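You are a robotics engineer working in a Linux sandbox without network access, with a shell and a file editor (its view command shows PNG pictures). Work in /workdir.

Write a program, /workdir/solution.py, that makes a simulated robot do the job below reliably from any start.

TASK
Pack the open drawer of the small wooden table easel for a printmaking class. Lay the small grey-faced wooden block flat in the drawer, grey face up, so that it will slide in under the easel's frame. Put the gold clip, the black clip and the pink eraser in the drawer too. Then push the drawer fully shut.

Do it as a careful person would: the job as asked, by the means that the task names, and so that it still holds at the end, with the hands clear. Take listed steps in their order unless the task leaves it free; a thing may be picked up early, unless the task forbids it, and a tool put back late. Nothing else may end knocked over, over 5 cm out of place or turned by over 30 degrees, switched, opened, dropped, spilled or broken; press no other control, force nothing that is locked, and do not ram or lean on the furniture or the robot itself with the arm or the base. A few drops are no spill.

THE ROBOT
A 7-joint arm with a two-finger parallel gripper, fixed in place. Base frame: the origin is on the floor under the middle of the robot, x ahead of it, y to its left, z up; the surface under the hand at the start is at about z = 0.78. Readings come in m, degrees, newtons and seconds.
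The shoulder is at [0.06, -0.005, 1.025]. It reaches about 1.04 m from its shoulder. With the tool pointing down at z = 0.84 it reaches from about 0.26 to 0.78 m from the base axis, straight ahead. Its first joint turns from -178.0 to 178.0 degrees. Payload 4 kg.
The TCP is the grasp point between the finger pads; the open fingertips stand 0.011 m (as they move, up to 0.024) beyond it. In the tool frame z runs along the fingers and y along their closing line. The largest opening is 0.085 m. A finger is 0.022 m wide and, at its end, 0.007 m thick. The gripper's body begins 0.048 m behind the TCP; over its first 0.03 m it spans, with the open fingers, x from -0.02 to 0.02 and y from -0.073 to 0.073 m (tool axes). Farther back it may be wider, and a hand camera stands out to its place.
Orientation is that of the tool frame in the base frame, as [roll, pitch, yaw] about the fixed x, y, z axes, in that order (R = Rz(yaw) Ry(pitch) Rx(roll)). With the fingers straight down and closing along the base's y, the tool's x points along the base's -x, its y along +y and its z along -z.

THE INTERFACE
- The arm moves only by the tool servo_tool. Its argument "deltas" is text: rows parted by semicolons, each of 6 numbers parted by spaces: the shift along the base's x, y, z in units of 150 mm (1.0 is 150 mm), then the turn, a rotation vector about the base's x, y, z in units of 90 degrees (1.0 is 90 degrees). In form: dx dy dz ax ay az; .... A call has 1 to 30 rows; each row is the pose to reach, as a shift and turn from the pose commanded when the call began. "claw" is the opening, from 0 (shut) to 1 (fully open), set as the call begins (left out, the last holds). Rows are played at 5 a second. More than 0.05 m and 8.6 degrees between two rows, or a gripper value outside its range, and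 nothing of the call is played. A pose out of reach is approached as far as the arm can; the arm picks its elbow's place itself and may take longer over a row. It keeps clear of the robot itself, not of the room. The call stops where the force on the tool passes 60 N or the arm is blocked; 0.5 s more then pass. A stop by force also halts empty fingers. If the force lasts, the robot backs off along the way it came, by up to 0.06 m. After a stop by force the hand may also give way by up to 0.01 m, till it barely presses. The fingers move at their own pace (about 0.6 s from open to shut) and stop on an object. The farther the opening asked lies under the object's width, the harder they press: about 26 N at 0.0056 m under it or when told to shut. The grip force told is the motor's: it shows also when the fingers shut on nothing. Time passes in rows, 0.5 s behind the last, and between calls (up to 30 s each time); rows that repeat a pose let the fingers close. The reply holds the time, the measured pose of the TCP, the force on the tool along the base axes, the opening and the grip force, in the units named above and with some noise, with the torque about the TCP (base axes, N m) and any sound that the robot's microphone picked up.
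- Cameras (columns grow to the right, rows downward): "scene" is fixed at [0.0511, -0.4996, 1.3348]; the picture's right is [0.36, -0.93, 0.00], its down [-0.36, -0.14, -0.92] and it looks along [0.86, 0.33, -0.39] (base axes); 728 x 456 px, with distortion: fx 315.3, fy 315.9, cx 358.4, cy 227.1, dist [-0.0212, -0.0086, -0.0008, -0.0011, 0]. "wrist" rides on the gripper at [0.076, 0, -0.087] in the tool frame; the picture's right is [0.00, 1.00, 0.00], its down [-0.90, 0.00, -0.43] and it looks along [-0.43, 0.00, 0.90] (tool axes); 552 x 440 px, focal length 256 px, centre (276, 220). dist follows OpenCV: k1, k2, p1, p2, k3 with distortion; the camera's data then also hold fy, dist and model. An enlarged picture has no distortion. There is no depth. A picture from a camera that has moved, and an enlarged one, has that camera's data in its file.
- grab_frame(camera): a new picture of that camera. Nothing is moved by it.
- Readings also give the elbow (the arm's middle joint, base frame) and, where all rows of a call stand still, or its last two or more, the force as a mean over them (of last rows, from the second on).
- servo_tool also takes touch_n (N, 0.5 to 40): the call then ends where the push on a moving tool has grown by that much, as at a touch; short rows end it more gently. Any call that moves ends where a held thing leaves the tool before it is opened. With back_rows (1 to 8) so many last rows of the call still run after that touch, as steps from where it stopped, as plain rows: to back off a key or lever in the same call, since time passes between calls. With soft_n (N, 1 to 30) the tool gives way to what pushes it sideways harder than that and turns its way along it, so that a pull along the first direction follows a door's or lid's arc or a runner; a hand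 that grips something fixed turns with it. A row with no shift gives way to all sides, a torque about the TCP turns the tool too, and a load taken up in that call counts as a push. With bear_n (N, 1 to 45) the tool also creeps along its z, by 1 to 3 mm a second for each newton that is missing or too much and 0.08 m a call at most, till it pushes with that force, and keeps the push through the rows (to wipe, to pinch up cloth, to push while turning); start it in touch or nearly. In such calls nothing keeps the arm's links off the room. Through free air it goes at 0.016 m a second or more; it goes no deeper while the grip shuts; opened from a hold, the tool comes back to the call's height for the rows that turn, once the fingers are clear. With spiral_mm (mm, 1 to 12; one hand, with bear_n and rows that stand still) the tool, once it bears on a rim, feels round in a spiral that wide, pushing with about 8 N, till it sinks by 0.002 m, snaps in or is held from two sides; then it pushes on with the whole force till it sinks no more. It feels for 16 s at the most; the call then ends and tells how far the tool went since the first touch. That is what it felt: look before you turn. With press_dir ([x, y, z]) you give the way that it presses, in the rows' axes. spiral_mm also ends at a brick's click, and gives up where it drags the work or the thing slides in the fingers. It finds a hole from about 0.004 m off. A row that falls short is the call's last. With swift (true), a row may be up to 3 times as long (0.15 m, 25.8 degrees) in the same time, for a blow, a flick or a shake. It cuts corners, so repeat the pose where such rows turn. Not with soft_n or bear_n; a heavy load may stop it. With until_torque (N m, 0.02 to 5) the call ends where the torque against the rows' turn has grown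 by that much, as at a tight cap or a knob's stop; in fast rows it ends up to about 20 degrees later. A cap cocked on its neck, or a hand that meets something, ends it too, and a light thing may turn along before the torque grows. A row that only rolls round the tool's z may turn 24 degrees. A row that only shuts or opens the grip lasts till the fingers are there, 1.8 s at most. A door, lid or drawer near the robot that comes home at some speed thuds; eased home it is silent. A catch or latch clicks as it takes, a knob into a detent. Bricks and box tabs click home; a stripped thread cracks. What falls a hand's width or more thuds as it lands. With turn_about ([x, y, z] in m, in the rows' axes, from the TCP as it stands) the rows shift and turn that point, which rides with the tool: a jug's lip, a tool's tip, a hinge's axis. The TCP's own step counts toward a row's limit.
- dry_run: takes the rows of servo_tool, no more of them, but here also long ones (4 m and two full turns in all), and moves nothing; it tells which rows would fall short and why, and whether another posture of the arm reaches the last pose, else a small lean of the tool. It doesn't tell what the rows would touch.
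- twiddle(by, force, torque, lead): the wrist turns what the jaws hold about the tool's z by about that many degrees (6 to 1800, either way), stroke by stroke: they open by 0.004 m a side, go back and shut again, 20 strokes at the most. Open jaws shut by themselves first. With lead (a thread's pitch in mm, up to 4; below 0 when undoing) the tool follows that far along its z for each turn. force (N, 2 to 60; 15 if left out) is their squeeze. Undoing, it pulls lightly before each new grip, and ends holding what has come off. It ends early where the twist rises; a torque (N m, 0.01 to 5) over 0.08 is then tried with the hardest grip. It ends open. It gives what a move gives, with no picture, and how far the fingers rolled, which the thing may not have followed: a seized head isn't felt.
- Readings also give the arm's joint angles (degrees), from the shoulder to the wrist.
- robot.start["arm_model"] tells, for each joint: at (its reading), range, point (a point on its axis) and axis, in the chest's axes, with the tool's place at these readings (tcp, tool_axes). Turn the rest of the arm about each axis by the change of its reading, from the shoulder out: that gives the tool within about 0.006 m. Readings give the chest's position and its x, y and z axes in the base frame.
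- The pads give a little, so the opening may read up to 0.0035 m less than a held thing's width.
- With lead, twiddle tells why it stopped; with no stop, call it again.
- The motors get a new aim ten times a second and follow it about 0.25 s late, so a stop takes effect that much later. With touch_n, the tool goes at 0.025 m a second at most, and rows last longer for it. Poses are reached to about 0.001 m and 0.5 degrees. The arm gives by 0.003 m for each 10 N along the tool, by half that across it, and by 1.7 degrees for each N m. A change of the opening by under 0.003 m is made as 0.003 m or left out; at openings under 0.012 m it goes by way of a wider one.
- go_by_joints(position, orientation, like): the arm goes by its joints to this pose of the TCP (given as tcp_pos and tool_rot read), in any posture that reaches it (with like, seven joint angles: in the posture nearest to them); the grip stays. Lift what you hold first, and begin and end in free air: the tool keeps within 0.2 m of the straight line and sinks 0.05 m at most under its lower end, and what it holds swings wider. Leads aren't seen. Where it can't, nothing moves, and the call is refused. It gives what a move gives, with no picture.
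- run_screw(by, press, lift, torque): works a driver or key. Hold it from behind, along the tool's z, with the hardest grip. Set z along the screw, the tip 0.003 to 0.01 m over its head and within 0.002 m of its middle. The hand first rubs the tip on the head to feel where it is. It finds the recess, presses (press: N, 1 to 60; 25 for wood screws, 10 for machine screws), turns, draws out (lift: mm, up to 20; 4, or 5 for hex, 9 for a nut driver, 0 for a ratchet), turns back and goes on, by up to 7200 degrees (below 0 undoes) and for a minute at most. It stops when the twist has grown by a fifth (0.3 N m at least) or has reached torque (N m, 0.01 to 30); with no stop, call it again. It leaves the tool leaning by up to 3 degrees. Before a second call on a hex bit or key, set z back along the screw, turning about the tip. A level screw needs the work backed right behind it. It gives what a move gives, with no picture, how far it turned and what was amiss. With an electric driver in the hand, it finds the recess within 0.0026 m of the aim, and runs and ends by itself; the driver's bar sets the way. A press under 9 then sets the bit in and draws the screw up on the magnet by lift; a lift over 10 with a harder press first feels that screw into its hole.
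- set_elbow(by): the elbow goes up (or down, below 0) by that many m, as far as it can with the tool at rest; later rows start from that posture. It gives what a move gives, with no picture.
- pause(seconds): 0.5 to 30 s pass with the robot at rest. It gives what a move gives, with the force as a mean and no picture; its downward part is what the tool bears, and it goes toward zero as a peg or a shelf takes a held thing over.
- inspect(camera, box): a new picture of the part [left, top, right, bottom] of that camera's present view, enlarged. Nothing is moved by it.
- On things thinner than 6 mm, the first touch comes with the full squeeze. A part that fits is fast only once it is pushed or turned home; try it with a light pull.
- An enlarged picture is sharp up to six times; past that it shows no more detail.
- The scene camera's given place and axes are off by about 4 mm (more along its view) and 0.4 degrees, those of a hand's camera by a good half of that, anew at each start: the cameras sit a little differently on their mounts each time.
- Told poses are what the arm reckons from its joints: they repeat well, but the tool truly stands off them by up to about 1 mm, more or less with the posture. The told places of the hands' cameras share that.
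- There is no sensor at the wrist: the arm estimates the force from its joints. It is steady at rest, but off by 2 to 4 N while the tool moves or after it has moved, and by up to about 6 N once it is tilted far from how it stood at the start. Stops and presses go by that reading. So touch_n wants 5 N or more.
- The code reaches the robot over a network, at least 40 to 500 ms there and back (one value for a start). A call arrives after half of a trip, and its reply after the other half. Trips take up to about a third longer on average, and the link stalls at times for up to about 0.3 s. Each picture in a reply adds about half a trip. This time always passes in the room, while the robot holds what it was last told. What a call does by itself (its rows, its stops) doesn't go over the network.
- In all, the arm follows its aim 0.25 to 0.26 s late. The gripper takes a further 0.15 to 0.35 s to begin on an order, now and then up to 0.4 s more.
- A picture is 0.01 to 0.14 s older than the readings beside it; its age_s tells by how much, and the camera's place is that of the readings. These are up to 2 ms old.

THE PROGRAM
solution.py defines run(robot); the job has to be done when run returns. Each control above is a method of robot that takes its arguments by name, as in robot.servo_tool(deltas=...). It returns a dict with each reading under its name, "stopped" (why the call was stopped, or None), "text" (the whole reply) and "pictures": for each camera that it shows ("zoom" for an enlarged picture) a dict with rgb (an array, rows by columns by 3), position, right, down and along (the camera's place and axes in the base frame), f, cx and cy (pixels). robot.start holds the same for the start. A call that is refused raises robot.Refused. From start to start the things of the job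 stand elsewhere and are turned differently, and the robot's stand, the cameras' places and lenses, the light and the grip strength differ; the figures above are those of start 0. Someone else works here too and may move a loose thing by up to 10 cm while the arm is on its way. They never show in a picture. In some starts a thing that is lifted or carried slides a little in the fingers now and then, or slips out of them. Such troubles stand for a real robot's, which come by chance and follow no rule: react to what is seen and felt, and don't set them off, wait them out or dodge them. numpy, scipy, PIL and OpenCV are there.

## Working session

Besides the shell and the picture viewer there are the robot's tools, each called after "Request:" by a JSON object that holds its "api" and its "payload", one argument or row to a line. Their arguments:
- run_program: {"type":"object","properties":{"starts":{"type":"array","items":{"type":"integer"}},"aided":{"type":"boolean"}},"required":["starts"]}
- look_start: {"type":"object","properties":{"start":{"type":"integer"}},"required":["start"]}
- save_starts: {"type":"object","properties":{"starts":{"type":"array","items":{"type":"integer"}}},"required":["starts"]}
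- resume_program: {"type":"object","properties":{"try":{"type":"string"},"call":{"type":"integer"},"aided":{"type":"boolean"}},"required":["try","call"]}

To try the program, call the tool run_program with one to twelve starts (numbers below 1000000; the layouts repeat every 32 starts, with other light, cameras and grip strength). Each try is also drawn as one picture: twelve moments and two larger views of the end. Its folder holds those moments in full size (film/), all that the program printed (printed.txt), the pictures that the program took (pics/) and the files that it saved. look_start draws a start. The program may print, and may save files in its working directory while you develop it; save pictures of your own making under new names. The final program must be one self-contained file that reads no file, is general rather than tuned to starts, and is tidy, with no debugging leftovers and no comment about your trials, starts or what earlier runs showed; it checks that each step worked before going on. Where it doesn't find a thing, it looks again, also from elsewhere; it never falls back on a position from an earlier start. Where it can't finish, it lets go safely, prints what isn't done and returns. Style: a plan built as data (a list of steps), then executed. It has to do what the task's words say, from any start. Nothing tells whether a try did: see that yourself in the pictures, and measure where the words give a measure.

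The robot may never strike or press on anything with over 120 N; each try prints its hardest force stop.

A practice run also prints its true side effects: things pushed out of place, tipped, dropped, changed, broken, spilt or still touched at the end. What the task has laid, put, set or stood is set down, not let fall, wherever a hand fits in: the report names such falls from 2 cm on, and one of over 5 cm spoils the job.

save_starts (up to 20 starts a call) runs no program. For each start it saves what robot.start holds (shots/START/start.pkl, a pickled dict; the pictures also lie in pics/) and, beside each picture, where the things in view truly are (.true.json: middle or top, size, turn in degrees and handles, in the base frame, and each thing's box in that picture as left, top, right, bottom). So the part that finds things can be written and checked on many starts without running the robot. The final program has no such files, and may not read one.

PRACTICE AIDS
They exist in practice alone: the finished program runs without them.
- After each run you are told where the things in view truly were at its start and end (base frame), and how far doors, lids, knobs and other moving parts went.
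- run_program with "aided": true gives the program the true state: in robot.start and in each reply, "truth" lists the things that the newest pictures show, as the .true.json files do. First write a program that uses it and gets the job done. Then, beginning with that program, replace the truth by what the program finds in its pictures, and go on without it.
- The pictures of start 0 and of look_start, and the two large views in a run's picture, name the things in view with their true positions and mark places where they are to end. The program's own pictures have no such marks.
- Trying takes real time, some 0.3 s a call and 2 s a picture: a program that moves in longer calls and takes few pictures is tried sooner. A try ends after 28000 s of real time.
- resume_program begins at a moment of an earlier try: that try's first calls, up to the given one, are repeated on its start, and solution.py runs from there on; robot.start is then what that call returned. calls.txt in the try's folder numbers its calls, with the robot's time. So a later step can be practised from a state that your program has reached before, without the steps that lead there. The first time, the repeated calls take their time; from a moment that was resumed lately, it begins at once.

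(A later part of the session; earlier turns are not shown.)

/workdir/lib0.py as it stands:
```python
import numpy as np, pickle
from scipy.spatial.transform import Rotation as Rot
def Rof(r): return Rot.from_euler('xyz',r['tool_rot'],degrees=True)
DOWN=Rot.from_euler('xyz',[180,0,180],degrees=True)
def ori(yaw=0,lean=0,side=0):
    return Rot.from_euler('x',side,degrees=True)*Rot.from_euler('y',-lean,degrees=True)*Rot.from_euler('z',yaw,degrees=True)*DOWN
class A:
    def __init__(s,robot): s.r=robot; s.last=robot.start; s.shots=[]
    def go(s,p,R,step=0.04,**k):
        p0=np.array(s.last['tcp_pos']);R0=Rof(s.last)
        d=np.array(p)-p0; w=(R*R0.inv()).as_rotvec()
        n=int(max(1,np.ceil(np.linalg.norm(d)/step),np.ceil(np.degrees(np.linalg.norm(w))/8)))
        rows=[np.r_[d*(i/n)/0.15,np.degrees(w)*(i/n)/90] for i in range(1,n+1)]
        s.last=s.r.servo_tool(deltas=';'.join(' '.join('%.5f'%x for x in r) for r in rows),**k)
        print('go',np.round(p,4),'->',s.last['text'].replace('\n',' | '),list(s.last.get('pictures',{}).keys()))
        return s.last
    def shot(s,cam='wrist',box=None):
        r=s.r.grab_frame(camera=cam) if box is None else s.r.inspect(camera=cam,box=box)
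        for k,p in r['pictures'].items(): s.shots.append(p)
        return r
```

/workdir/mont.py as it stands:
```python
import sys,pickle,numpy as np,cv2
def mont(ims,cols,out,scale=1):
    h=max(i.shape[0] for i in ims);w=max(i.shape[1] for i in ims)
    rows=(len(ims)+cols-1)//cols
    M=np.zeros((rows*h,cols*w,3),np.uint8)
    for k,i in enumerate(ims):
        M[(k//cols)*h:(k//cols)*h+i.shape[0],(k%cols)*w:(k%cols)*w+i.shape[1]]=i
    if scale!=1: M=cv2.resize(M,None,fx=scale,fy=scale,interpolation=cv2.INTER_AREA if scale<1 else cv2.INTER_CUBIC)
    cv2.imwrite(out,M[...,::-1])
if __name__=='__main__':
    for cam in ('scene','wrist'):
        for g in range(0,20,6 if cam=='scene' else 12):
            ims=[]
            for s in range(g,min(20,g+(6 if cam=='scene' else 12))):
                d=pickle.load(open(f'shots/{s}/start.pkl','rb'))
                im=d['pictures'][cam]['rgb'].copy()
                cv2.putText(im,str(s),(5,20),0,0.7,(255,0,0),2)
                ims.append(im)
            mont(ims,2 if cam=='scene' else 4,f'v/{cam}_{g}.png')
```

View /workdir/v/a.png

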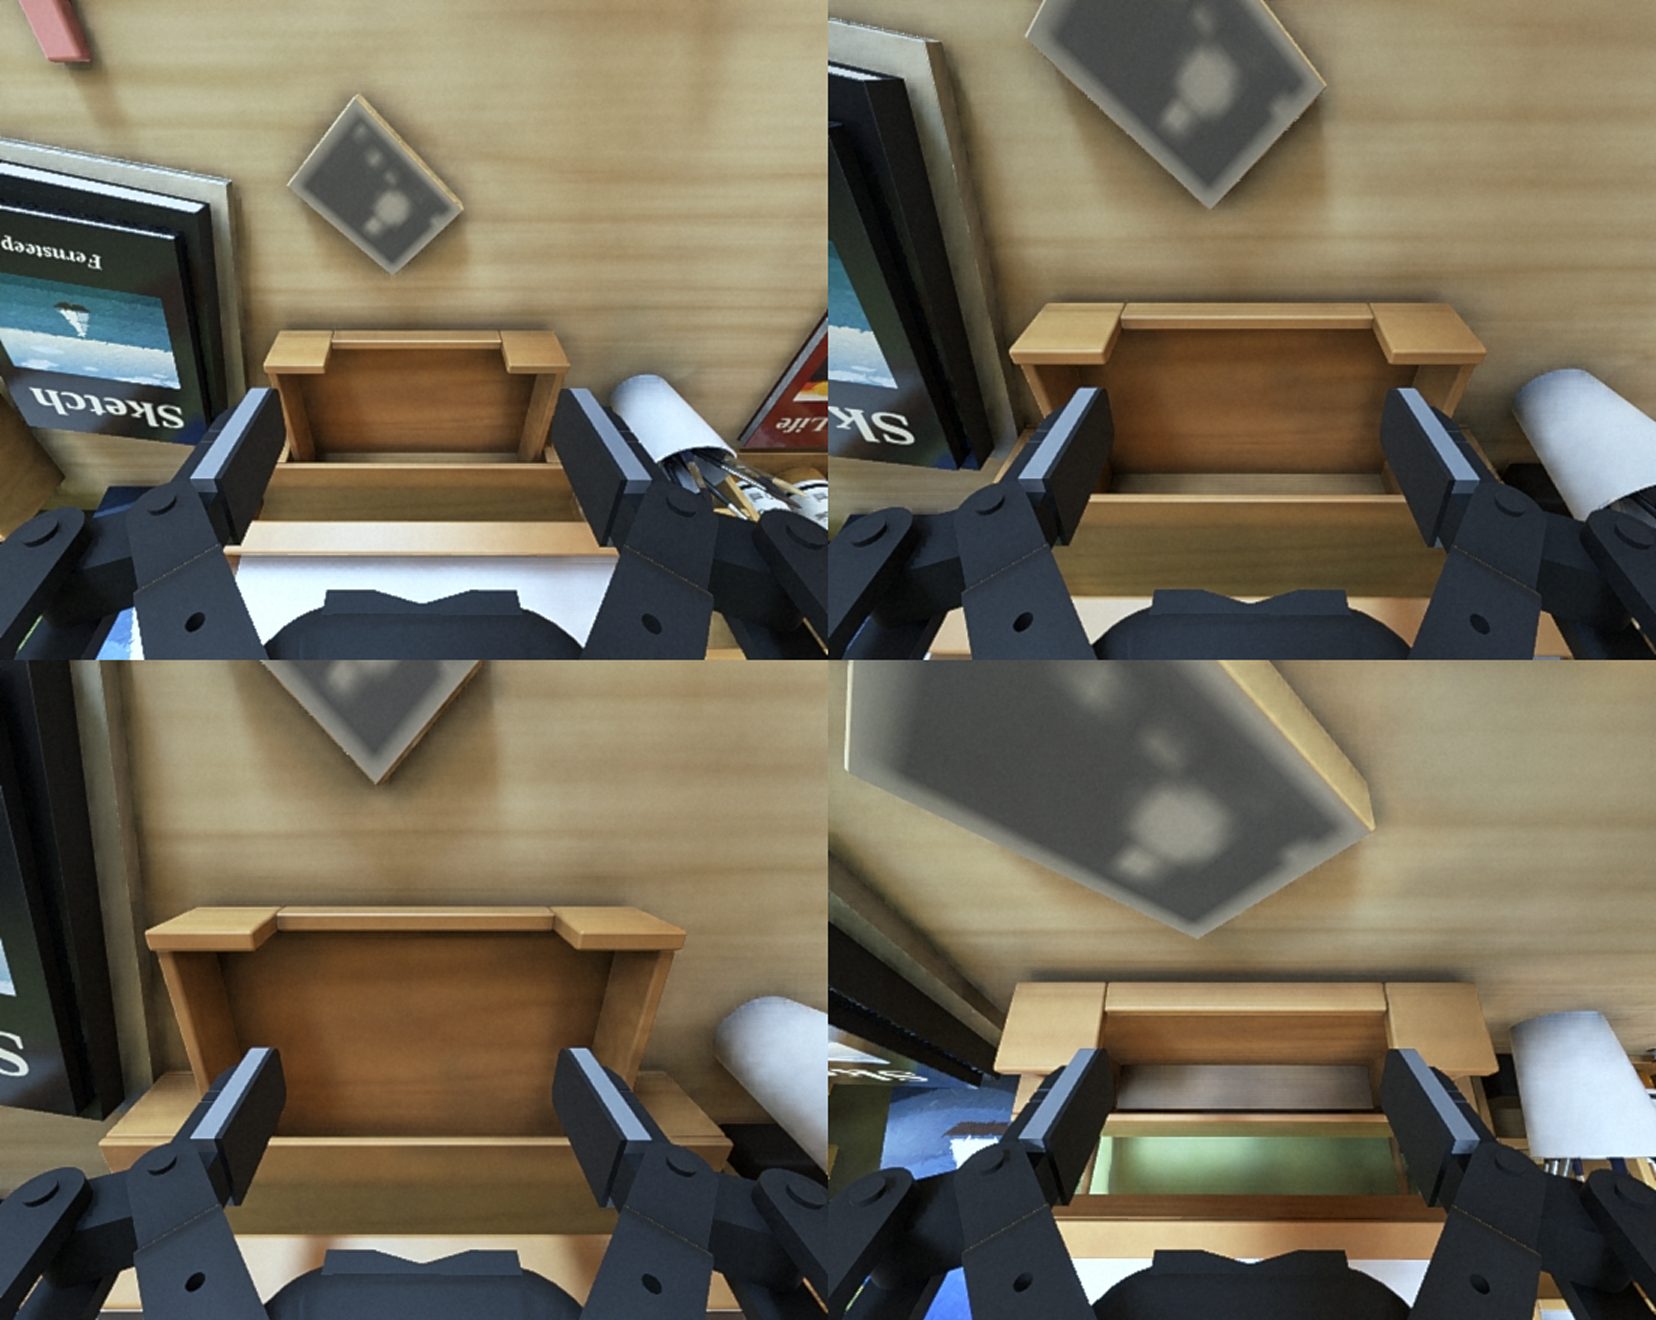

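View /workdir/v/b.png

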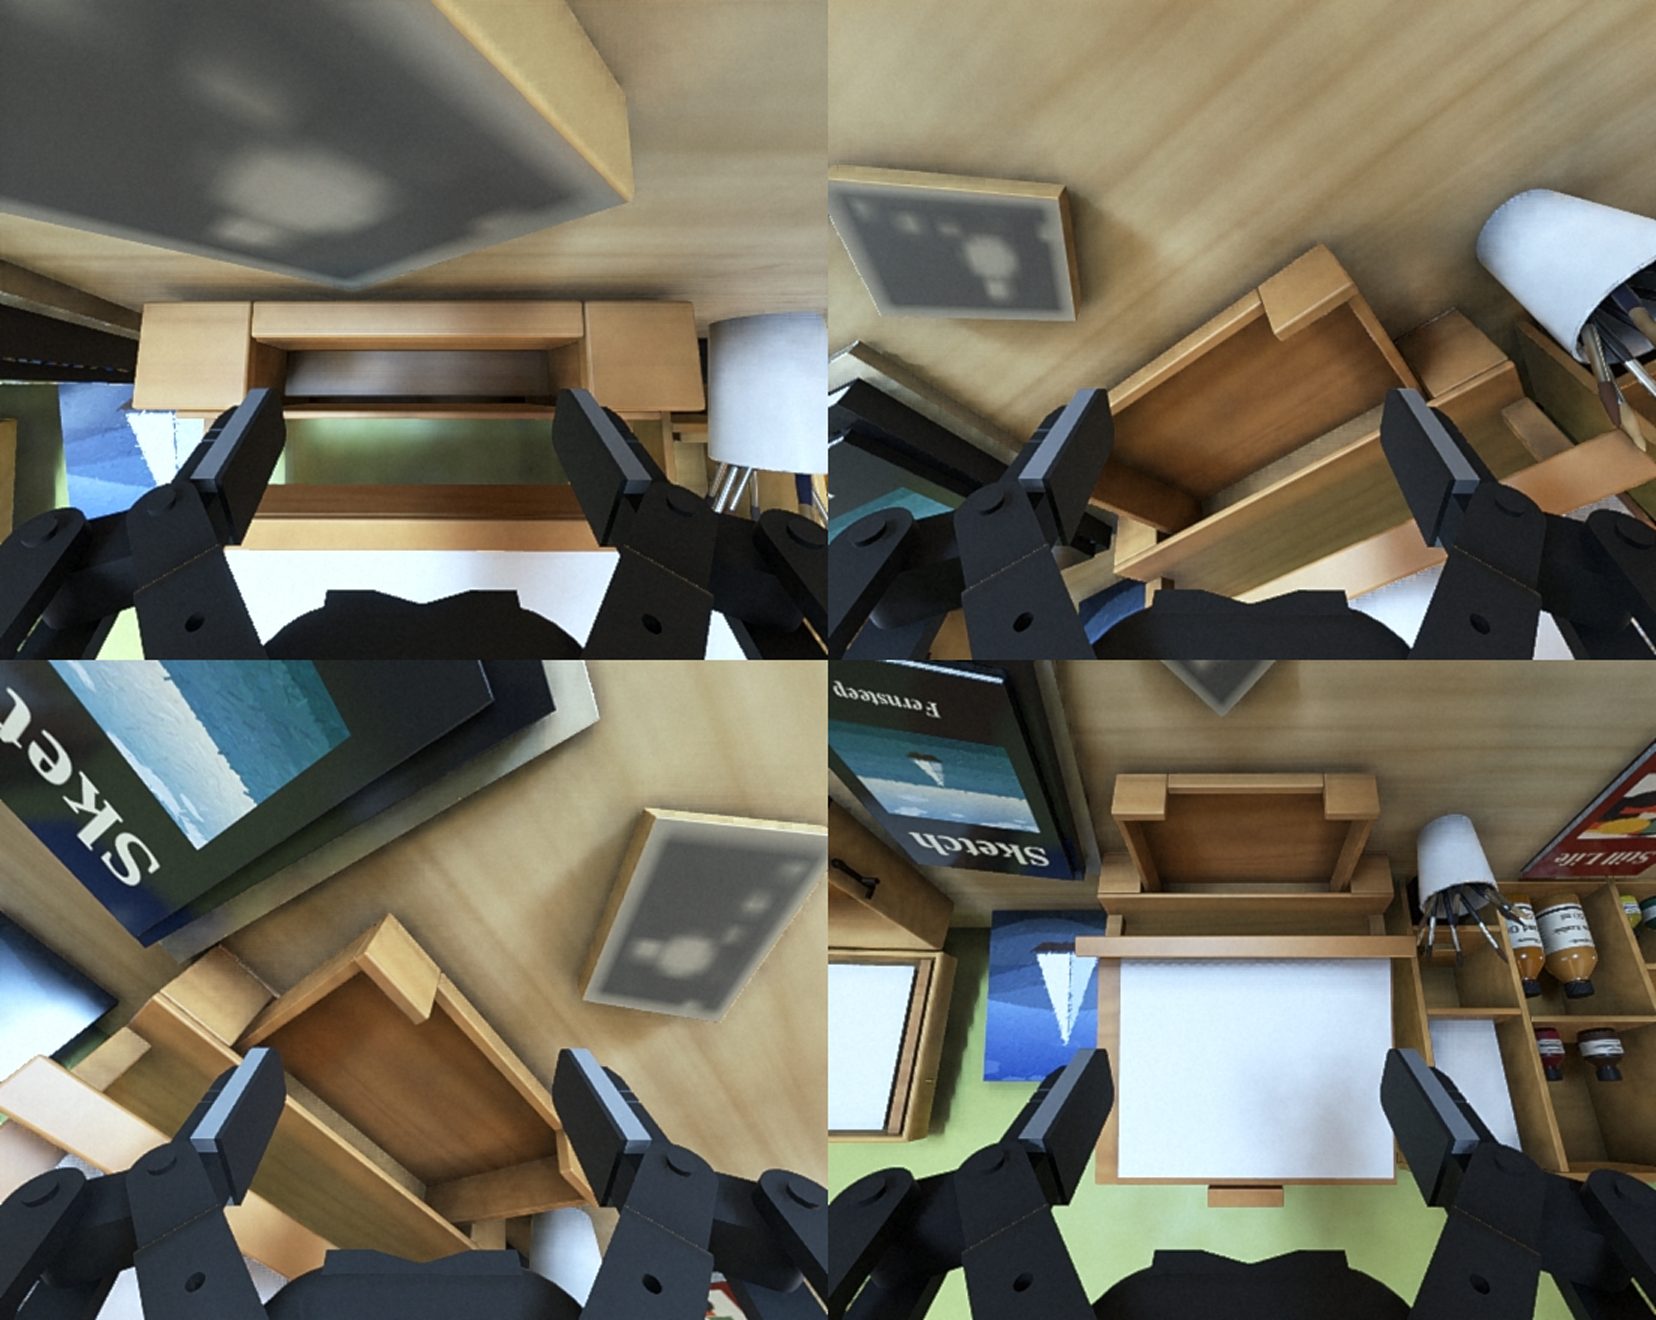

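View /workdir/v/c.png

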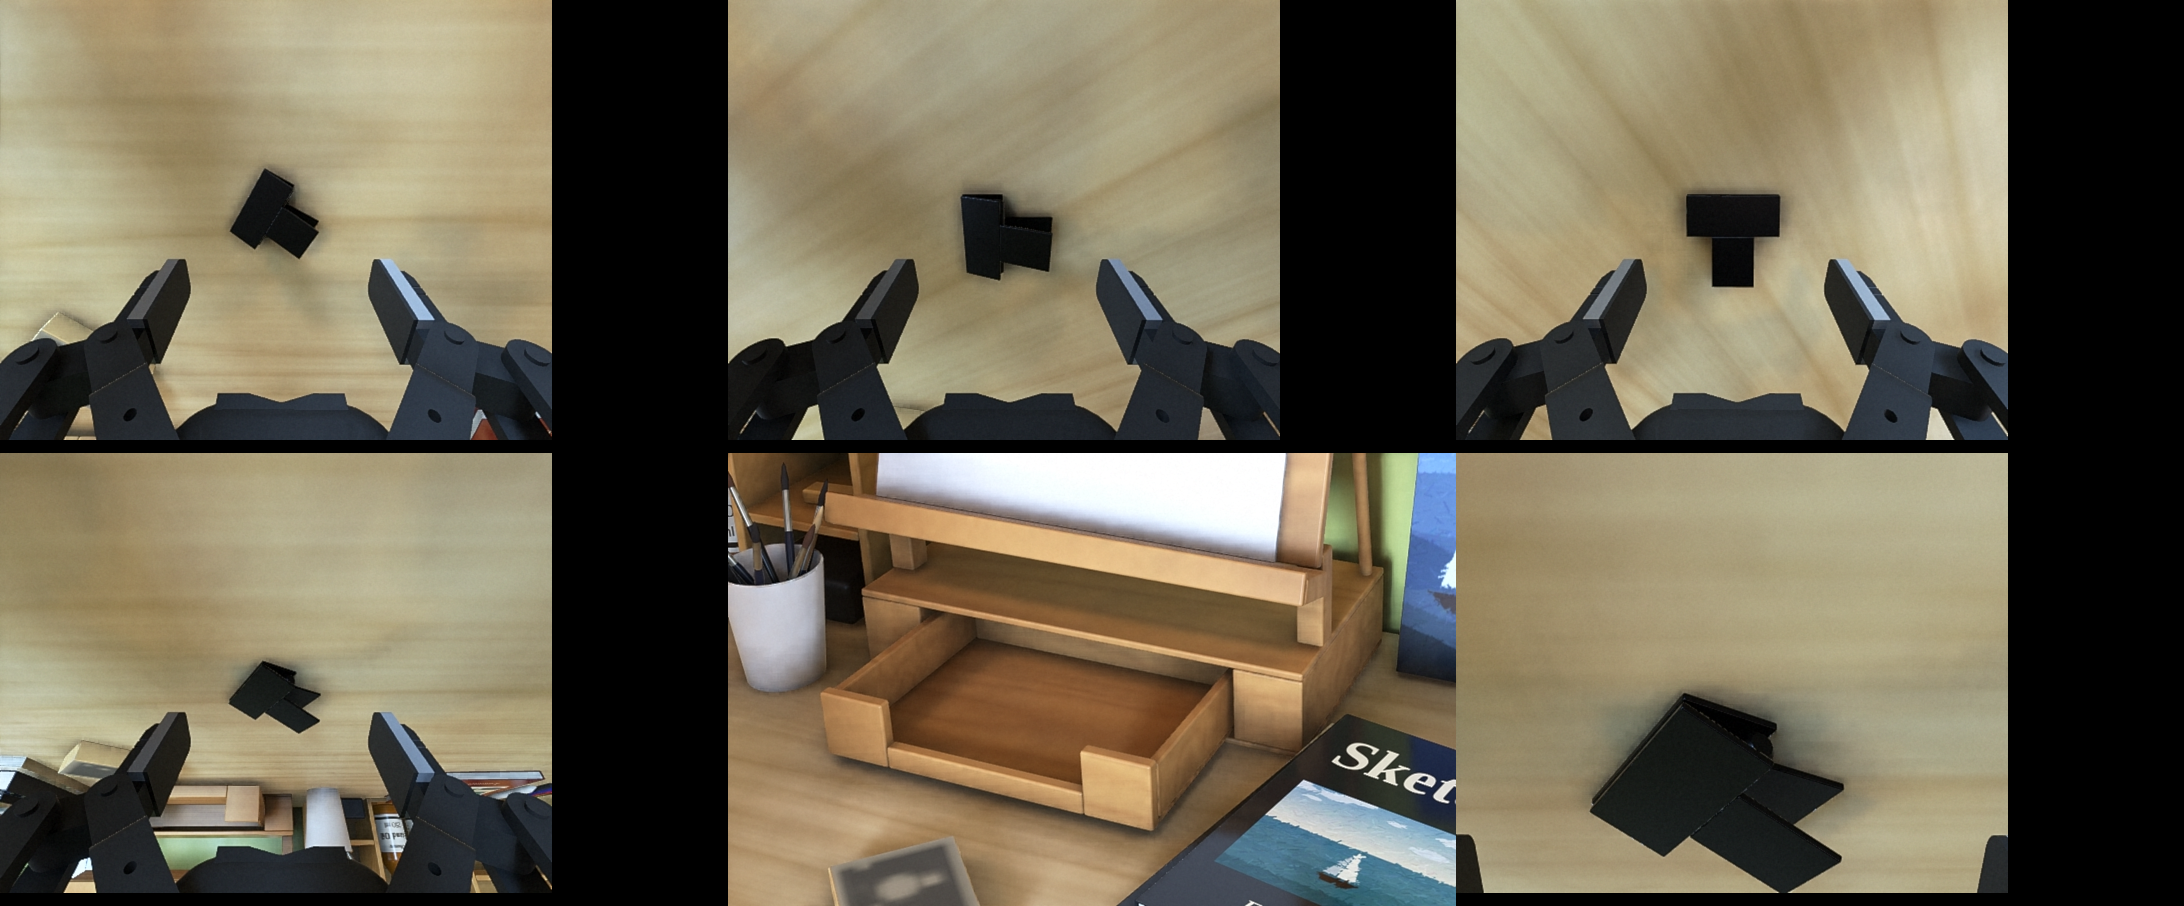

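```bash
cd /workdir; cat > geo.py <<'E'
import numpy as np,pickle,cv2
def ray(c,u,v):
    d=c['right']*(u-c['cx'])/c['f']+c['down']*(v-c['cy'])/c.get('fy',c['f'])+c['along']
    return np.array(c['position']),d/np.linalg.norm(d)
def proj(c,P):
    P=np.atleast_2d(P)-c['position']
    z=P@c['along']
    return np.c_[c['cx']+c['f']*(P@c['right'])/z,c['cy']+c.get('fy',c['f'])*(P@c['down'])/z]
def tri(obs):
    A=np.zeros((3,3));b=np.zeros(3)
    for c,u,v in obs:
        o,d=ray(c,u,v);M=np.eye(3)-np.outer(d,d);A+=M;b+=M@o
    p=np.linalg.solve(A,b)
    return p.round(4),[np.round(proj(c,p)[0]-[u,v],1).tolist() for c,u,v in obs]
def onz(c,u,v,z):
    o,d=ray(c,u,v);return o+d*(z-o[2])/d[2]
E
python3 -c "
from geo import *
S=pickle.load(open('runs/003_start0/shots.pkl','rb'))
def o(k,x,y):
    kk=k%4
    return (S[k],(x-828*(kk%2)+.5)/1.5-.5,(y-660*(kk//2)+.5)/1.5-.5)
print('L bot outer',tri([o(1,1047,303),o(2,199,907),o(3,1017,983),o(4,145,302)]))
print('L top outer',tri([o(1,1009,351),o(2,146,932),o(3,993,1070),o(4,133,408)]))
print('L top inner',tri([o(1,1105,351),o(2,257,932),o(4,248,408)]))
print('L bot inner',tri([o(1,1125,303),o(2,281,907),o(3,1107,983),o(4,254,302)]))
print('R bot inner',tri([o(1,1370,303),o(2,551,907),o(3,1385,983),o(4,583,302)]))
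print('R bot outer',tri([o(1,1452,303),o(2,637,907),o(3,1476,983),o(4,692,302)]))
print('R top outer',tri([o(1,1486,352),o(2,686,932),o(3,1497,1070),o(4,707,410)]))
print('R top outer back',tri([o(1,1482,364),o(2,682,949),o(0,568,374)]))
print('lip top L',tri([o(1,1122,317),o(2,277,915),o(3,1105,1010),o(4,252,337)]))
print('lip top back L',tri([o(1,1122,329),o(2,277,930),o(3,1106,1016)]))
print('plate top L',tri([o(2,100,1146),o(7,1098,897),o(6,148,1000)]))
print('plate top R',tri([o(2,733,1146),o(7,1392,897),o(5,1513,361)]))
print('base bot R',tri([o(2,670,1072),o(7,1384,855),o(5,1456,309)]))
print('ledge L',tri([o(7,1077,938),o(6,38,1056)]))
print('ledge L top',tri([o(7,1076,955),o(6,0,1090)]))
print('ledge R',tri([o(7,1413,938),o(5,1622,432)]))
print('back floor L',tri([o(5,1198,500),o(1,1112,473)]))
print('back floor R',tri([o(6,428,1186),o(1,1385,473)]))
print('canvas top L',onz(*o(7,1119,1177),1.17))
for k in range(8): print(S[k]['position'])
"

```

```text
L bot outer (array([ 0.7139, -0.1376,  0.7865]), [[0.3, -0.3], [-0.4, 0.2], [0.5, 0.1], [-0.5, 0.0]])
L top outer (array([ 0.7144, -0.1382,  0.8338]), [[0.3, -0.2], [-0.1, 0.3], [0.7, -0.1], [-1.0, 0.3]])
L top inner (array([ 0.7145, -0.0875,  0.8338]), [[0.7, -0.3], [-0.8, 0.2], [-0.0, 0.1]])
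L bot inner (array([ 0.7141, -0.0891,  0.7866]), [[0.1, -0.1], [1.4, 0.4], [-0.1, 0.2], [-1.9, 0.1]])
R bot inner (array([0.7142, 0.0632, 0.7869]), [[-0.5, -0.0], [-1.9, 0.6], [0.6, 0.2], [2.5, 0.2]])
R bot outer (array([0.7144, 0.1132, 0.787 ]), [[-1.7, 0.1], [-1.4, 0.8], [0.9, 0.3], [3.4, 0.3]])
R top outer (array([0.7145, 0.1114, 0.8348]), [[0.1, -0.5], [-0.7, 0.5], [0.9, 0.4], [-0.6, -0.1]])
R top outer back (array([0.7221, 0.1114, 0.8361]), [[0.2, 0.0], [-0.0, 0.1], [-0.1, -0.1]])
lip top L (array([ 0.7142, -0.0875,  0.8024]), [[-0.5, 0.0], [0.1, -0.1], [0.4, 0.2], [0.2, -0.2]])
lip top back L (array([ 0.7227, -0.0891,  0.8024]), [[-0.6, -0.2], [-0.3, 0.0], [1.0, -0.0]])
plate top L (array([ 0.8384, -0.194 ,  0.844 ]), [[1.3, -0.0], [-1.0, 0.9], [2.5, -0.5]])
plate top R (array([0.837 , 0.168 , 0.8447]), [[-2.5, -2.3], [0.7, 0.5], [0.4, 1.0]])
base bot R (array([0.8288, 0.1636, 0.7893]), [[-1.3, -0.1], [1.4, 0.6], [-1.7, 0.2]])
ledge L (array([ 0.8233, -0.203 ,  0.9066]), [[-0.1, 0.4], [1.4, -0.6]])
ledge L top (array([ 0.8259, -0.2019,  0.9247]), [[0.3, -0.6], [-2.4, 0.9]])
ledge R (array([0.8098, 0.1715, 0.9144]), [[0.6, 0.6], [-2.7, -0.7]])
back floor L (array([ 0.8836, -0.1297,  0.7908]), [[0.3, 0.6], [0.1, -0.8]])
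back floor R (array([0.8917, 0.1113, 0.7852]), [[-0.4, 0.8], [-0.2, -1.1]])
canvas top L [ 0.99600996 -0.17959133  1.17      ]
[ 0.5091 -0.0147  1.072 ]
[ 0.5887 -0.0159  0.9916]
[ 0.6623 -0.0151  1.0064]
[ 0.5252 -0.0153  0.8776]
[ 0.5442 -0.0146  0.8273]
[0.5819 0.1059 0.9947]
[ 0.6091 -0.1743  0.9915]
[ 0.4334 -0.0157  1.1072]
```

```bash
cd /workdir; cat > kin.py <<'E'
import numpy as np
from scipy.spatial.transform import Rotation as Rot
class Kin:
    def __init__(s,start):
        m=start['arm_model']; s.at=np.array(m['at']); s.pts=np.array(m['point'])+start['chest position']; s.ax=np.array(m['axis']); s.ax/=np.linalg.norm(s.ax,axis=1)[:,None]
        s.tcp=np.array(m['tcp'])+start['chest position']; s.R=Rot.from_matrix(np.array(m['tool_axes']).T).as_matrix(); s.rng=np.array(m['range'])
    def fk(s,q):
        R=np.eye(3);t=np.zeros(3);P=[];A=[]
        Rs=Rot.from_rotvec(s.ax*np.radians(np.array(q)-s.at)[:,None]).as_matrix()
        for p,a,r in zip(s.pts,s.ax,Rs):
            P.append(R@p+t);A.append(R@a)
            t=t+R@(p-r@p);R=R@r
        return R@s.tcp+t,R@s.R,np.array(P),np.array(A)
    def ik(s,p,R,q0,it=60):
        q=np.array(q0,float)
        for i in range(it):
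            t,Rt,P,A=s.fk(q)
            e=np.r_[p-t,0.3*Rot.from_matrix(R@Rt.T).as_rotvec()]
            if np.linalg.norm(e)<1e-5: break
            J=np.r_[np.cross(A,t-P).T,0.3*A.T]
            dq=np.degrees(J.T@np.linalg.solve(J@J.T+1e-4*np.eye(6),e))
            q+=dq*min(1,15/np.abs(dq).max())
        return q,np.linalg.norm(e)
E
python3 -c "
from kin import *;import pickle
from lib0 import ori
d=pickle.load(open('shots/0/start.pkl','rb'));k=Kin(d)
np.set_printoptions(precision=3,suppress=True)
print(k.fk([10.5, 41.9, 23.5, 71.9, -19.1, 59.8, -165.6])[0])
print(k.fk([25.7, 25.6, -13.9, 145.1, -58.2, -27.8, -157.1])[0])
for p in ([0.5,0,1.0],[0.775,0,0.81],[0.875,0,0.81],[0.86,-0.14,0.81],[0.86,0.11,0.81]):
  for q0 in ([30,40,50,80,130,-70,20],[-30,40,-50,80,-130,-70,-20]):
    q,e=k.ik(np.array(p),ori(0,20).as_matrix(),q0);print(p,q,e,k.fk(q)[2][3])
from geo import *
S=pickle.load(open('runs/003_start0/shots.pkl','rb'))
ims=[]
for i in (8,9,10,11):
    ims.append(cv2.resize((255*(S[i]['rgb'][150:300,210:350]/255.)**.45).astype(np.uint8),None,fx=4,fy=4,interpolation=cv2.INTER_CUBIC))
ims.append((255*(S[13]['rgb']/255.)**.45).astype(np.uint8))
from mont import mont
mont(ims,3,'v/a.png')
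"
cat lib0.py kin.py > solution.py; cat >> solution.py <<'E'
def run(robot):
    a=A(robot); k=Kin(robot.start)
    def J(p,R,like):
        try:
            a.last=robot.go_by_joints(position=[float(x) for x in p],orientation=[float(x) for x in R.as_euler('xyz',degrees=True)],like=[float(x) for x in like])
            print('J',np.round(like),a.last['text'].replace('\n',' | ')[:400]); return True
        except robot.Refused as e:
            print('refused',e); return False
    p=np.array([0.5,0,1.05]);R=ori(0,20)
    q,e=k.ik(p,R.as_matrix(),[30,40,50,80,130,-70,20])
    if not J(p,R,q):
        for q in ([0,-10,0,130,0,0,-150],[0,-10,0,130,-150,0,0]):
            t,Rt,_,_=k.fk(q); J(t,Rot.from_matrix(Rt),q)
        q,e=k.ik(p,R.as_matrix(),[-30,40,-50,80,-130,-70,-20])
        J(p,R,q)
    a.go([0.45,-0.1,0.95],ori(0,0)); 
    def z():
        from numpy import array
        c=robot.start['pictures']['scene'];P=array(a.last['tcp_pos'])+[0,0,0.08]-c['position']
        u=c['cx']+c['f']*(P@c['right'])/(P@c['along']);v=c['cy']+c['f']*(P@c['down'])/(P@c['along'])
        r=a.shot('scene',[int(u-100),int(v-65),int(u+100),int(v+65)]); a.shots[-1]['tcp']=(a.last['tcp_pos'],a.last['tool_rot'])
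    a.go([0.45,-0.1,1.1],ori(-45,0)); z()
    a.go([0.45,-0.1,1.1],ori(45,0)); z()
    a.go([0.45,-0.1,1.1],ori(45,0),claw=0.26); z()
    a.go([0.45,-0.1,1.1],ori(135,0)); z()
    a.go([0.45,-0.1,0.9],ori(90,0),claw=1)
    a.go([0.40,0.55,0.9],ori(0,20))
    a.go([0.60,0.0,0.9],ori(0,20))
    a.go([0.77,-0.015,0.86],ori(0,20))
    a.go([0.60,0.0,0.9],ori(0,20))
    a.go([0.40,-0.3,0.9],ori(-60,20))
    a.go([0.60,0.0,0.9],ori(0,20))
    print(robot.dry_run(deltas='1 0 0 0 0 0;2 0 0 0 0 0; 3 0 0 0 0 0'))
    a.last=robot.set_elbow(by=-0.05); print(a.last['text'])
    pickle.dump(a.shots,open('shots.pkl','wb'))
E
```

```text
[ 0.68  -0.016  0.919]
[0.399 0.138 0.83 ]
[0.5, 0, 1.0] [ 57.018  13.896  69.705 112.212 156.511 -44.967  23.993] 1.0298426687517407e-06 [0.126 0.084 1.432]
[0.5, 0, 1.0] [ -53.547   19.581  -68.336  109.277 -149.449  -46.561  -28.472] 1.848532752665756e-06 [ 0.133 -0.115  1.423]
[0.775, 0, 0.81] [ 21.071  61.172  47.442  68.729 124.305 -50.41   32.755] 2.6552453973429065e-07 [0.409 0.126 1.224]
[0.775, 0, 0.81] [ -19.6     63.166  -45.979   66.49  -124.471  -49.6    -32.155] 5.116000428140915e-07 [ 0.409 -0.132  1.219]
[0.875, 0, 0.81] [ 10.046  74.886  50.507  29.623 127.028 -66.098  13.59 ] 1.7659492268519959e-06 [0.463 0.063 1.13 ]
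[0.875, 0, 0.81] [  -8.478   76.832  -48.57    27.272 -128.456  -65.129  -12.868] 3.733862712752695e-06 [ 0.463 -0.068  1.125]
[0.86, -0.14, 0.81] [ -1.468  74.404  48.581  30.231 124.902 -66.732  25.879] 2.8410343085584987e-06 [ 0.466 -0.018  1.133]
[0.86, -0.14, 0.81] [ -20.343   77.011  -50.763   27.884 -130.359  -64.865   -1.086] 3.4803397708215263e-06 [ 0.441 -0.149  1.124]
[0.86, 0.11, 0.81] [ 20.511  73.944  51.741  33.488 128.692 -64.488   5.836] 4.174996295123604e-07 [0.443 0.135 1.136]
[0.86, 0.11, 0.81] [  -0.42    75.302  -46.635   31.145 -126.731  -64.303  -24.194] 1.5239885339552227e-06 [ 0.466 -0.01   1.136]
```

Request:
{"api": "run_program", "payload": {
  "starts": [0]
}}

```text
start 0: the program ran to its end; ended at 50 s after 19 calls; force stops 0; side effects: none; picture: runs/004_start0/film.png
truly, at the start (base frame, m): lino block middle [0.593, -0.043, 0.789], turned -135.0 degrees; table easel drawer compartment top [0.805, -0.015, 0.791], turned -90.0 degrees; drawing board clip middle [0.386, 0.588, 0.785], turned -45.0 degrees; drawing board clip middle [0.441, 0.139, 0.785], turned -30.0 degrees; eraser middle [0.489, -0.226, 0.786], turned -178.0 degrees; table easel drawer middle [0.809, -0.015, 0.802], slid to 0.11 (shut 0.0, open 0.12); sketchbook middle [0.709, -0.288, 0.818], turned -101.0 degrees; desk second upper drawer middle [0.435, -0.318, 0.717], slid to 0.0 (shut 0.0, open 0.336); board clip jaw middle [0.438, 0.134, 0.791], turned to -0.0 degrees (shut 0.0, open 28.0); art book middle [0.704, -0.286, 0.803], turned -103.0 degrees; sketchbook middle [0.707, -0.286, 0.786], turned -101.0 degrees
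truly, at the end (base frame, m): lino block middle [0.593, -0.043, 0.789], turned -135.0 degrees; table easel drawer compartment top [0.805, -0.015, 0.791], turned -90.0 degrees; drawing board clip middle [0.386, 0.588, 0.785], turned -45.0 degrees; eraser middle [0.489, -0.226, 0.786], turned -178.0 degrees; table easel drawer middle [0.809, -0.015, 0.802], slid to 0.11 (shut 0.0, open 0.12); board clip jaw middle [0.438, 0.134, 0.791], turned to -0.0 degrees (shut 0.0, open 28.0); round brush middle [0.8, 0.195, 0.855], turned -179.0 degrees; round brush middle [0.793, 0.202, 0.852], turned -169.0 degrees; round brush middle [0.783, 0.231, 0.859], turned 168.0 degrees; round brush middle [0.823, 0.207, 0.854], turned 162.0 degrees; round brush middle [0.793, 0.239, 0.855], turned 160.0 degrees; brush cup middle [0.805, 0.22, 0.826], turned 180.0 degrees; table easel middle [0.914, -0.015, 0.99], turned -90.0 degrees; sketchbook middle [0.709, -0.288, 0.818], turned -101.0 degrees; art book middle [0.704, -0.286, 0.803], turned -103.0 degrees; round brush middle [0.828, 0.221, 0.858], turned 133.0 degrees
truly, parts that move: table easel drawer slides from 0 (shut) to 120 (open) mm: 110 at the start, 110 to 110 on the way, 110 at the end; desk second upper drawer slides from 0 (shut) to 336 (open) mm: 0 at the start, 0 to 0 on the way, 0 at the end; board clip jaw turns from 0 (shut) to 28 (open) degrees: -0 at the start, -0 to -0 on the way, -0 at the end; desk second lower drawer slides from 0 (shut) to 336 (open) mm: 0 at the start, 0 to 0 on the way, 0 at the end; desk first upper drawer slides from 0 (shut) to 336 (open) mm: 0 at the start, 0 to 0 on the way, 0 at the end; desk first lower drawer slides from 0 (shut) to 336 (open) mm: 0 at the start, 0 to 0 on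 the way, 0 at the end; pochade box clasp turns from 0 (shut) to 90 (open) degrees: -0 at the start, -0 to -0 on the way, -0 at the end
0.2, -0.07] | gripper_width: 0.0853 | finger_force: 0.1 | joint angles: [20.2, 56.9, 48.6, 67.8, 128.1, -54.7, 31.4] | elbow: [0.3958, 0.116, 1.251] | joints allow a turn about the tool's z of: [210.0, -170.0] | chest position: [-0.0001, -0.0, 1.0248] | chest axes: [[1.0, 0.0, 0.0], [0.0, 1.0, 0.0], [0.0, 0.0, 1.0]] []
go [0.6 0.  0.9] -> clock: 42.2 | tcp_pos: [0.6006, -0.0005, 0.9002] | tool_rot: [179.8, 20.4, -179.9] | ft_force: [0.3, -0.7, 0.7] | ft_torque: [0.23, 0.18, -0.02] | gripper_width: 0.0853 | finger_force: 0.1 | joint angles: [34.5, 35.5, 52.9, 104.7, 129.6, -40.9, 43.8] | elbow: [0.2689, 0.1341, 1.3649] | joints allow a turn about the tool's z of: [230.0, -170.0] | chest position: [-0.0001, -0.0, 1.0248] | chest axes: [[1.0, 0.0, 0.0], [0.0, 1.0, 0.0], [0.0, 0.0, 1.0]] []
go [ 0.4 -0.3  0.9] -> clock: 44.9 | tcp_pos: [0.3999, -0.3008, 0.9004] | tool_rot: [162.3, 9.4, 118.3] | ft_force: [0.4, -0.3, -0.4] | ft_torque: [0.07, 0.17, -0.1] | gripper_width: 0.0853 | finger_force: 0.1 | joint angles: [-9.7, 32.9, 61.9, 113.9, 120.3, -57.7, 43.0] | elbow: [0.2879, -0.0478, 1.3753] | joints allow a turn about the tool's z of: [230.0, -180.0] | chest position: [-0.0001, -0.0, 1.0248] | chest axes: [[1.0, 0.0, 0.0], [0.0, 1.0, 0.0], [0.0, 0.0, 1.0]] []
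go [0.6 0.  0.9] -> clock: 48.4 | tcp_pos: [0.5999, -0.0012, 0.9001] | tool_rot: [-179.9, 20.3, -179.8] | ft_force: [0.6, 0.1, 0.0] | ft_torque: [-0.08, -0.03, -0.09] | gripper_width: 0.0853 | finger_force: 0.0 | joint angles: [34.6, 35.4, 52.9, 104.6, 130.1, -40.8, 43.4] | elbow: [0.2691, 0.135, 1.3651] | joints allow a turn about the tool's z of: [230.0, -170.0] | chest position: [-0.0001, -0.0, 1.0248] | chest axes: [[1.0, 0.0, 0.0], [0.0, 1.0, 0.0], [0.0, 0.0, 1.0]] []
{'stopped': None, 'text': 'would fall short: row 2, 3 (row 2: joint 4 at its end (1 is at the shoulder); short by 0.015 m and 0.0 degrees; no clear posture reaches the last pose from here)', 'would fall short': 'row 2, 3 (row 2: joint 4 at its end (1 is at the shoulder); short by 0.015 m and 0.0 degrees; no clear posture reaches the last pose from here)', 'pictures': {}}
clock: 50.2
tcp_pos: [0.5998, -0.001, 0.8996]
tool_rot: [-179.8, 20.2, -179.8]
ft_force: [0.7, -1.2, 1.5]
ft_torque: [0.2, 0.12, -0.05]
gripper_width: 0.0853
finger_force: 0.1
joint angles: [42.0, 43.0, 68.6, 104.8, 117.9, -50.8, 52.4]
elbow: [0.283, 0.1879, 1.3291]
chest position: [-0.0001, -0.0, 1.0248]
chest axes: [[1.0, 0.0, 0.0], [0.0, 1.0, 0.0], [0.0, 0.0, 1.0]]
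```

View /workdir/v/a.png

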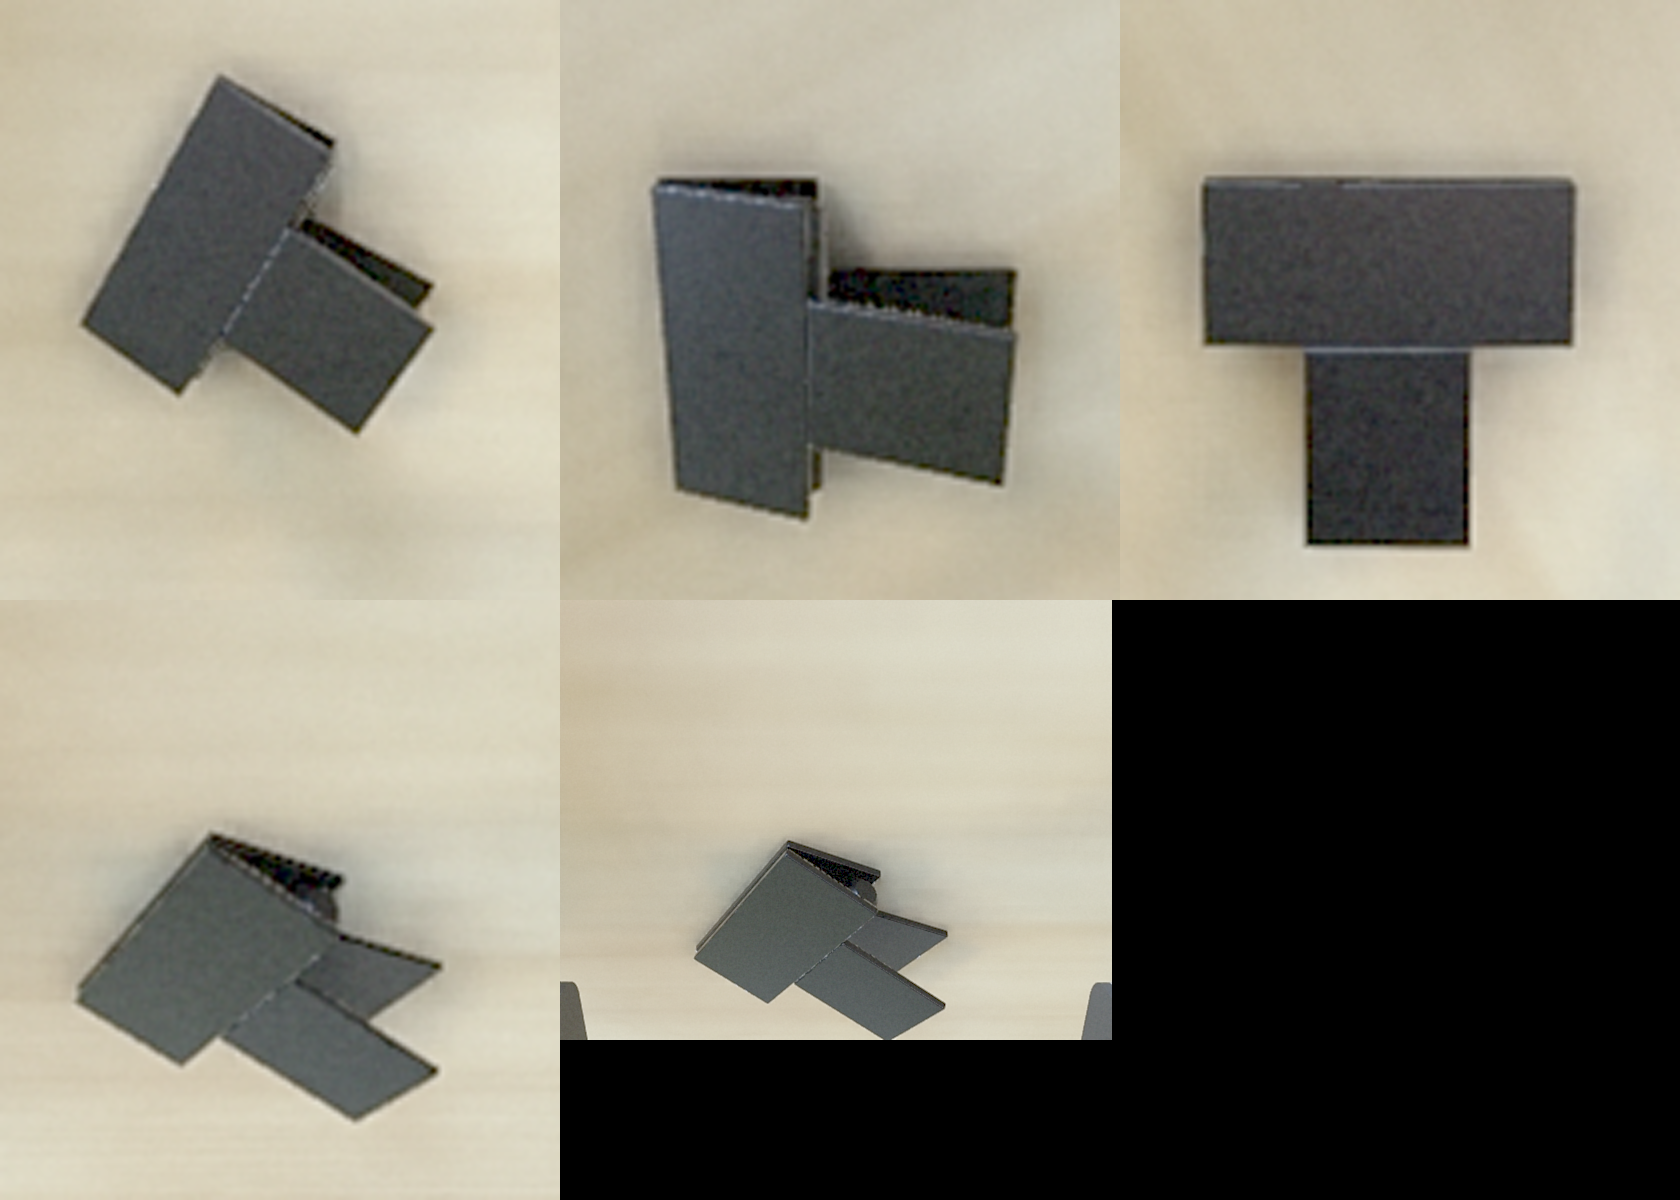

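```bash
cd /workdir; sed -E 's/ft_force.*joint angles/JA/; s/\| chest.*//' runs/004_start0/printed.txt | cut -c1-300 | head -14; python3 -c "
from geo import *
from mont import mont
from scipy.spatial.transform import Rotation as Rot
S=pickle.load(open('runs/003_start0/shots.pkl','rb'))
def o(k,x,y):
    kk=k-8
    return (S[k],210+(x-560*(kk%3)+.5)/4-.5,150+(y-600*(kk//3)+.5)/4-.5)
c=np.array([0.441,0.139,0]);R=Rot.from_euler('z',30,degrees=True)
def t(n,obs):
    p,e=tri(obs);print(n,R.apply(p-c).round(4),e)
t('jaw tip a',[o(8,220,76),o(9,653,186),o(10,1573,184),o(11,207,843)])
t('jaw tip b',[o(8,82,323),o(9,675,488),o(10,1204,184),o(11,78,1000)])
t('jaw top a',[o(8,331,152),o(9,808,203),o(10,1573,344),o(11,340,936)])
t('jaw top b',[o(8,180,395),o(9,808,520),o(10,1204,345),o(11,181,1066)])
t('han top a',[o(8,434,330),o(9,1016,335),o(10,1469,546),o(11,438,1073)])
t('han top b',[o(8,357,434),o(9,1002,486),o(10,1307,546),o(11,357,1121)])
t('han low a',[o(8,433,285),o(9,1016,270),o(11,441,965)])
t('jaw low a',[o(8,334,142),o(9,817,180),o(11,342,877)])
S=pickle.load(open('runs/004_start0/shots.pkl','rb'))
ims=[]
for s in S:
    im=(255*(s['rgb']/255.)**.6).astype(np.uint8).copy()
    p,r=s['tcp'];R=Rot.from_euler('xyz',r,degrees=True)
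    for q in [(x,0,-z) for x in (-.05,0,.05,.1) for z in (0,.05,.1,.15)]+[(0,y,-z) for y in (-.05,.05) for z in (0,.05,.1)]:
        u=proj(s,p+R.apply(q))[0];cv2.circle(im,(int(u[0]),int(u[1])),3,(255,0,0) if q[1]==0 else (0,255,0),-1)
    ims.append(im)
mont(ims,2,'v/a.png')
"
```

```text
J [ 63.   9.  73. 106. 166. -52.  15.] clock: 13.1 | tcp_pos: [0.5003, 0.0003, 1.0504] | tool_rot: [-180.0, 20.2, -180.0] | JA: [60.8, 8.1, 69.7, 105.7, 167.1, -52.0, 13.6] | elbow: [0.1001, 0.052, 1.441] 
go [ 0.45 -0.1   0.95] -> clock: 14.8 | tcp_pos: [0.4497, -0.1004, 0.9494] | tool_rot: [179.9, -0.1, -179.8] | JA: [27.5, 26.7, 60.1, 104.2, 154.3, -64.3, 41.8] | elbow: [0.2359, 0.082, 1.398] | joints allow a turn about the tool's z of: [260.0, -150.0] 
go [ 0.45 -0.1   1.1 ] -> clock: 16.8 | tcp_pos: [0.4492, -0.0999, 1.1006] | tool_rot: [-179.8, -0.2, 134.7] | JA: [37.4, 24.5, 79.7, 83.9, 156.1, -91.6, -4.6] | elbow: [0.209, 0.1011, 1.4049] | joints allow a turn about the tool's z of: [200.0, -200.0] 
go [ 0.45 -0.1   1.1 ] -> clock: 20.3 | tcp_pos: [0.4505, -0.1, 1.1] | tool_rot: [179.9, -0.1, -134.9] | JA: [26.4, 16.3, 55.9, 83.7, 166.6, -87.1, 74.2] | elbow: [0.1739, 0.0479, 1.4271] | joints allow a turn about the tool's z of: [290.0, -110.0] 
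go [ 0.45 -0.1   1.1 ] -> clock: 22.3 | tcp_pos: [0.45, -0.0999, 1.0999] | tool_rot: [-179.9, 0.3, -135.0] | JA: [26.6, 15.9, 55.9, 84.2, 166.6, -86.7, 74.1] | elbow: [0.171, 0.0471, 1.4281] | joints allow a turn about the tool's z of: [290.0, -110.0] 
go [ 0.45 -0.1   1.1 ] -> clock: 25.9 | tcp_pos: [0.4504, -0.1006, 1.0998] | tool_rot: [179.8, 0.1, -45.0] | JA: [13.4, 13.5, 36.7, 83.3, 172.1, -86.0, 158.1] | elbow: [0.1609, 0.017, 1.433] | joints allow a turn about the tool's z of: [360.0, -20.0] 
go [ 0.45 -0.1   0.9 ] -> clock: 28.4 | tcp_pos: [0.45, -0.0996, 0.9001] | tool_rot: [179.9, -0.2, -90.1] | JA: [16.2, 26.5, 42.5, 108.6, 158.1, -53.3, 126.5] | elbow: [0.246, 0.0469, 1.399] | joints allow a turn about the tool's z of: [350.0, -60.0] 
go [0.4  0.55 0.9 ] -> clock: 33.3 | tcp_pos: [0.4003, 0.5494, 0.9004] | tool_rot: [-179.7, 19.9, -180.0] | JA: [94.2, 59.9, 67.4, 66.8, 139.1, -68.0, -38.7] | elbow: [0.0429, 0.3669, 1.2312] | joints allow a turn about the tool's z of: [150.0, -230.0] 
go [0.6 0.  0.9] -> clock: 37.8 | tcp_pos: [0.6, 0.0017, 0.9] | tool_rot: [-179.8, 20.0, 180.0] | JA: [35.1, 35.7, 53.2, 104.3, 130.5, -41.2, 42.4] | elbow: [0.2689, 0.1371, 1.3631] | joints allow a turn about the tool's z of: [230.0, -170.0] 
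go [ 0.77  -0.015  0.86 ] -> clock: 39.6 | tcp_pos: [0.7692, -0.0149, 0.8591] | tool_rot: [-179.9, 19.8, -180.0] | JA: [20.2, 56.9, 48.6, 67.8, 128.1, -54.7, 31.4] | elbow: [0.3958, 0.116, 1.251] | joints allow a turn about the tool's z of: [210.0, -170.0] 
go [0.6 0.  0.9] -> clock: 42.2 | tcp_pos: [0.6006, -0.0005, 0.9002] | tool_rot: [179.8, 20.4, -179.9] | JA: [34.5, 35.5, 52.9, 104.7, 129.6, -40.9, 43.8] | elbow: [0.2689, 0.1341, 1.3649] | joints allow a turn about the tool's z of: [230.0, -170.0] 
go [ 0.4 -0.3  0.9] -> clock: 44.9 | tcp_pos: [0.3999, -0.3008, 0.9004] | tool_rot: [162.3, 9.4, 118.3] | JA: [-9.7, 32.9, 61.9, 113.9, 120.3, -57.7, 43.0] | elbow: [0.2879, -0.0478, 1.3753] | joints allow a turn about the tool's z of: [230.0, -180.0] 
go [0.6 0.  0.9] -> clock: 48.4 | tcp_pos: [0.5999, -0.0012, 0.9001] | tool_rot: [-179.9, 20.3, -179.8] | JA: [34.6, 35.4, 52.9, 104.6, 130.1, -40.8, 43.4] | elbow: [0.2691, 0.135, 1.3651] | joints allow a turn about the tool's z of: [230.0, -170.0] 
{'stopped': None, 'text': 'would fall short: row 2, 3 (row 2: joint 4 at its end (1 is at the shoulder); short by 0.015 m and 0.0 degrees; no clear posture reaches the last pose from here)', 'would fall short': 'row 2, 3 (row 2: joint 4 at its end (1 is at the shoulder); short by 0.015 m and 0.0 deg
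jaw tip a [-0.0278 -0.0258  0.7814] [[-1.2, 0.1], [-0.8, -1.6], [-1.0, 1.9], [0.1, -0.2]]
jaw tip b [ 0.0237 -0.0256  0.7822] [[-0.6, -0.1], [-0.3, -1.2], [-0.6, 2.3], [-0.8, -0.2]]
jaw top a [-0.0283 -0.0047  0.7901] [[-0.1, 0.3], [-2.0, -1.0], [-0.9, 2.4], [-0.2, -1.0]]
jaw top b [ 0.024  -0.0045  0.7899] [[-0.4, 0.3], [-1.0, -1.2], [-0.7, 1.7], [-0.0, -0.4]]
han top a [-0.0139  0.0228  0.8001] [[-0.3, -0.5], [-1.0, -0.9], [-0.9, 1.9], [-0.1, -0.3]]
han top b [0.0095 0.0228 0.8003] [[-0.2, -0.0], [-0.9, -1.7], [-0.9, 1.9], [-0.3, -0.1]]
han low a [-0.0133  0.0268  0.7793] [[-0.1, 0.4], [-0.3, -0.5], [0.1, 0.0]]
jaw low a [-0.0272 -0.0027  0.7791] [[-0.1, 0.5], [-0.4, -0.4], [0.2, -0.0]]
```

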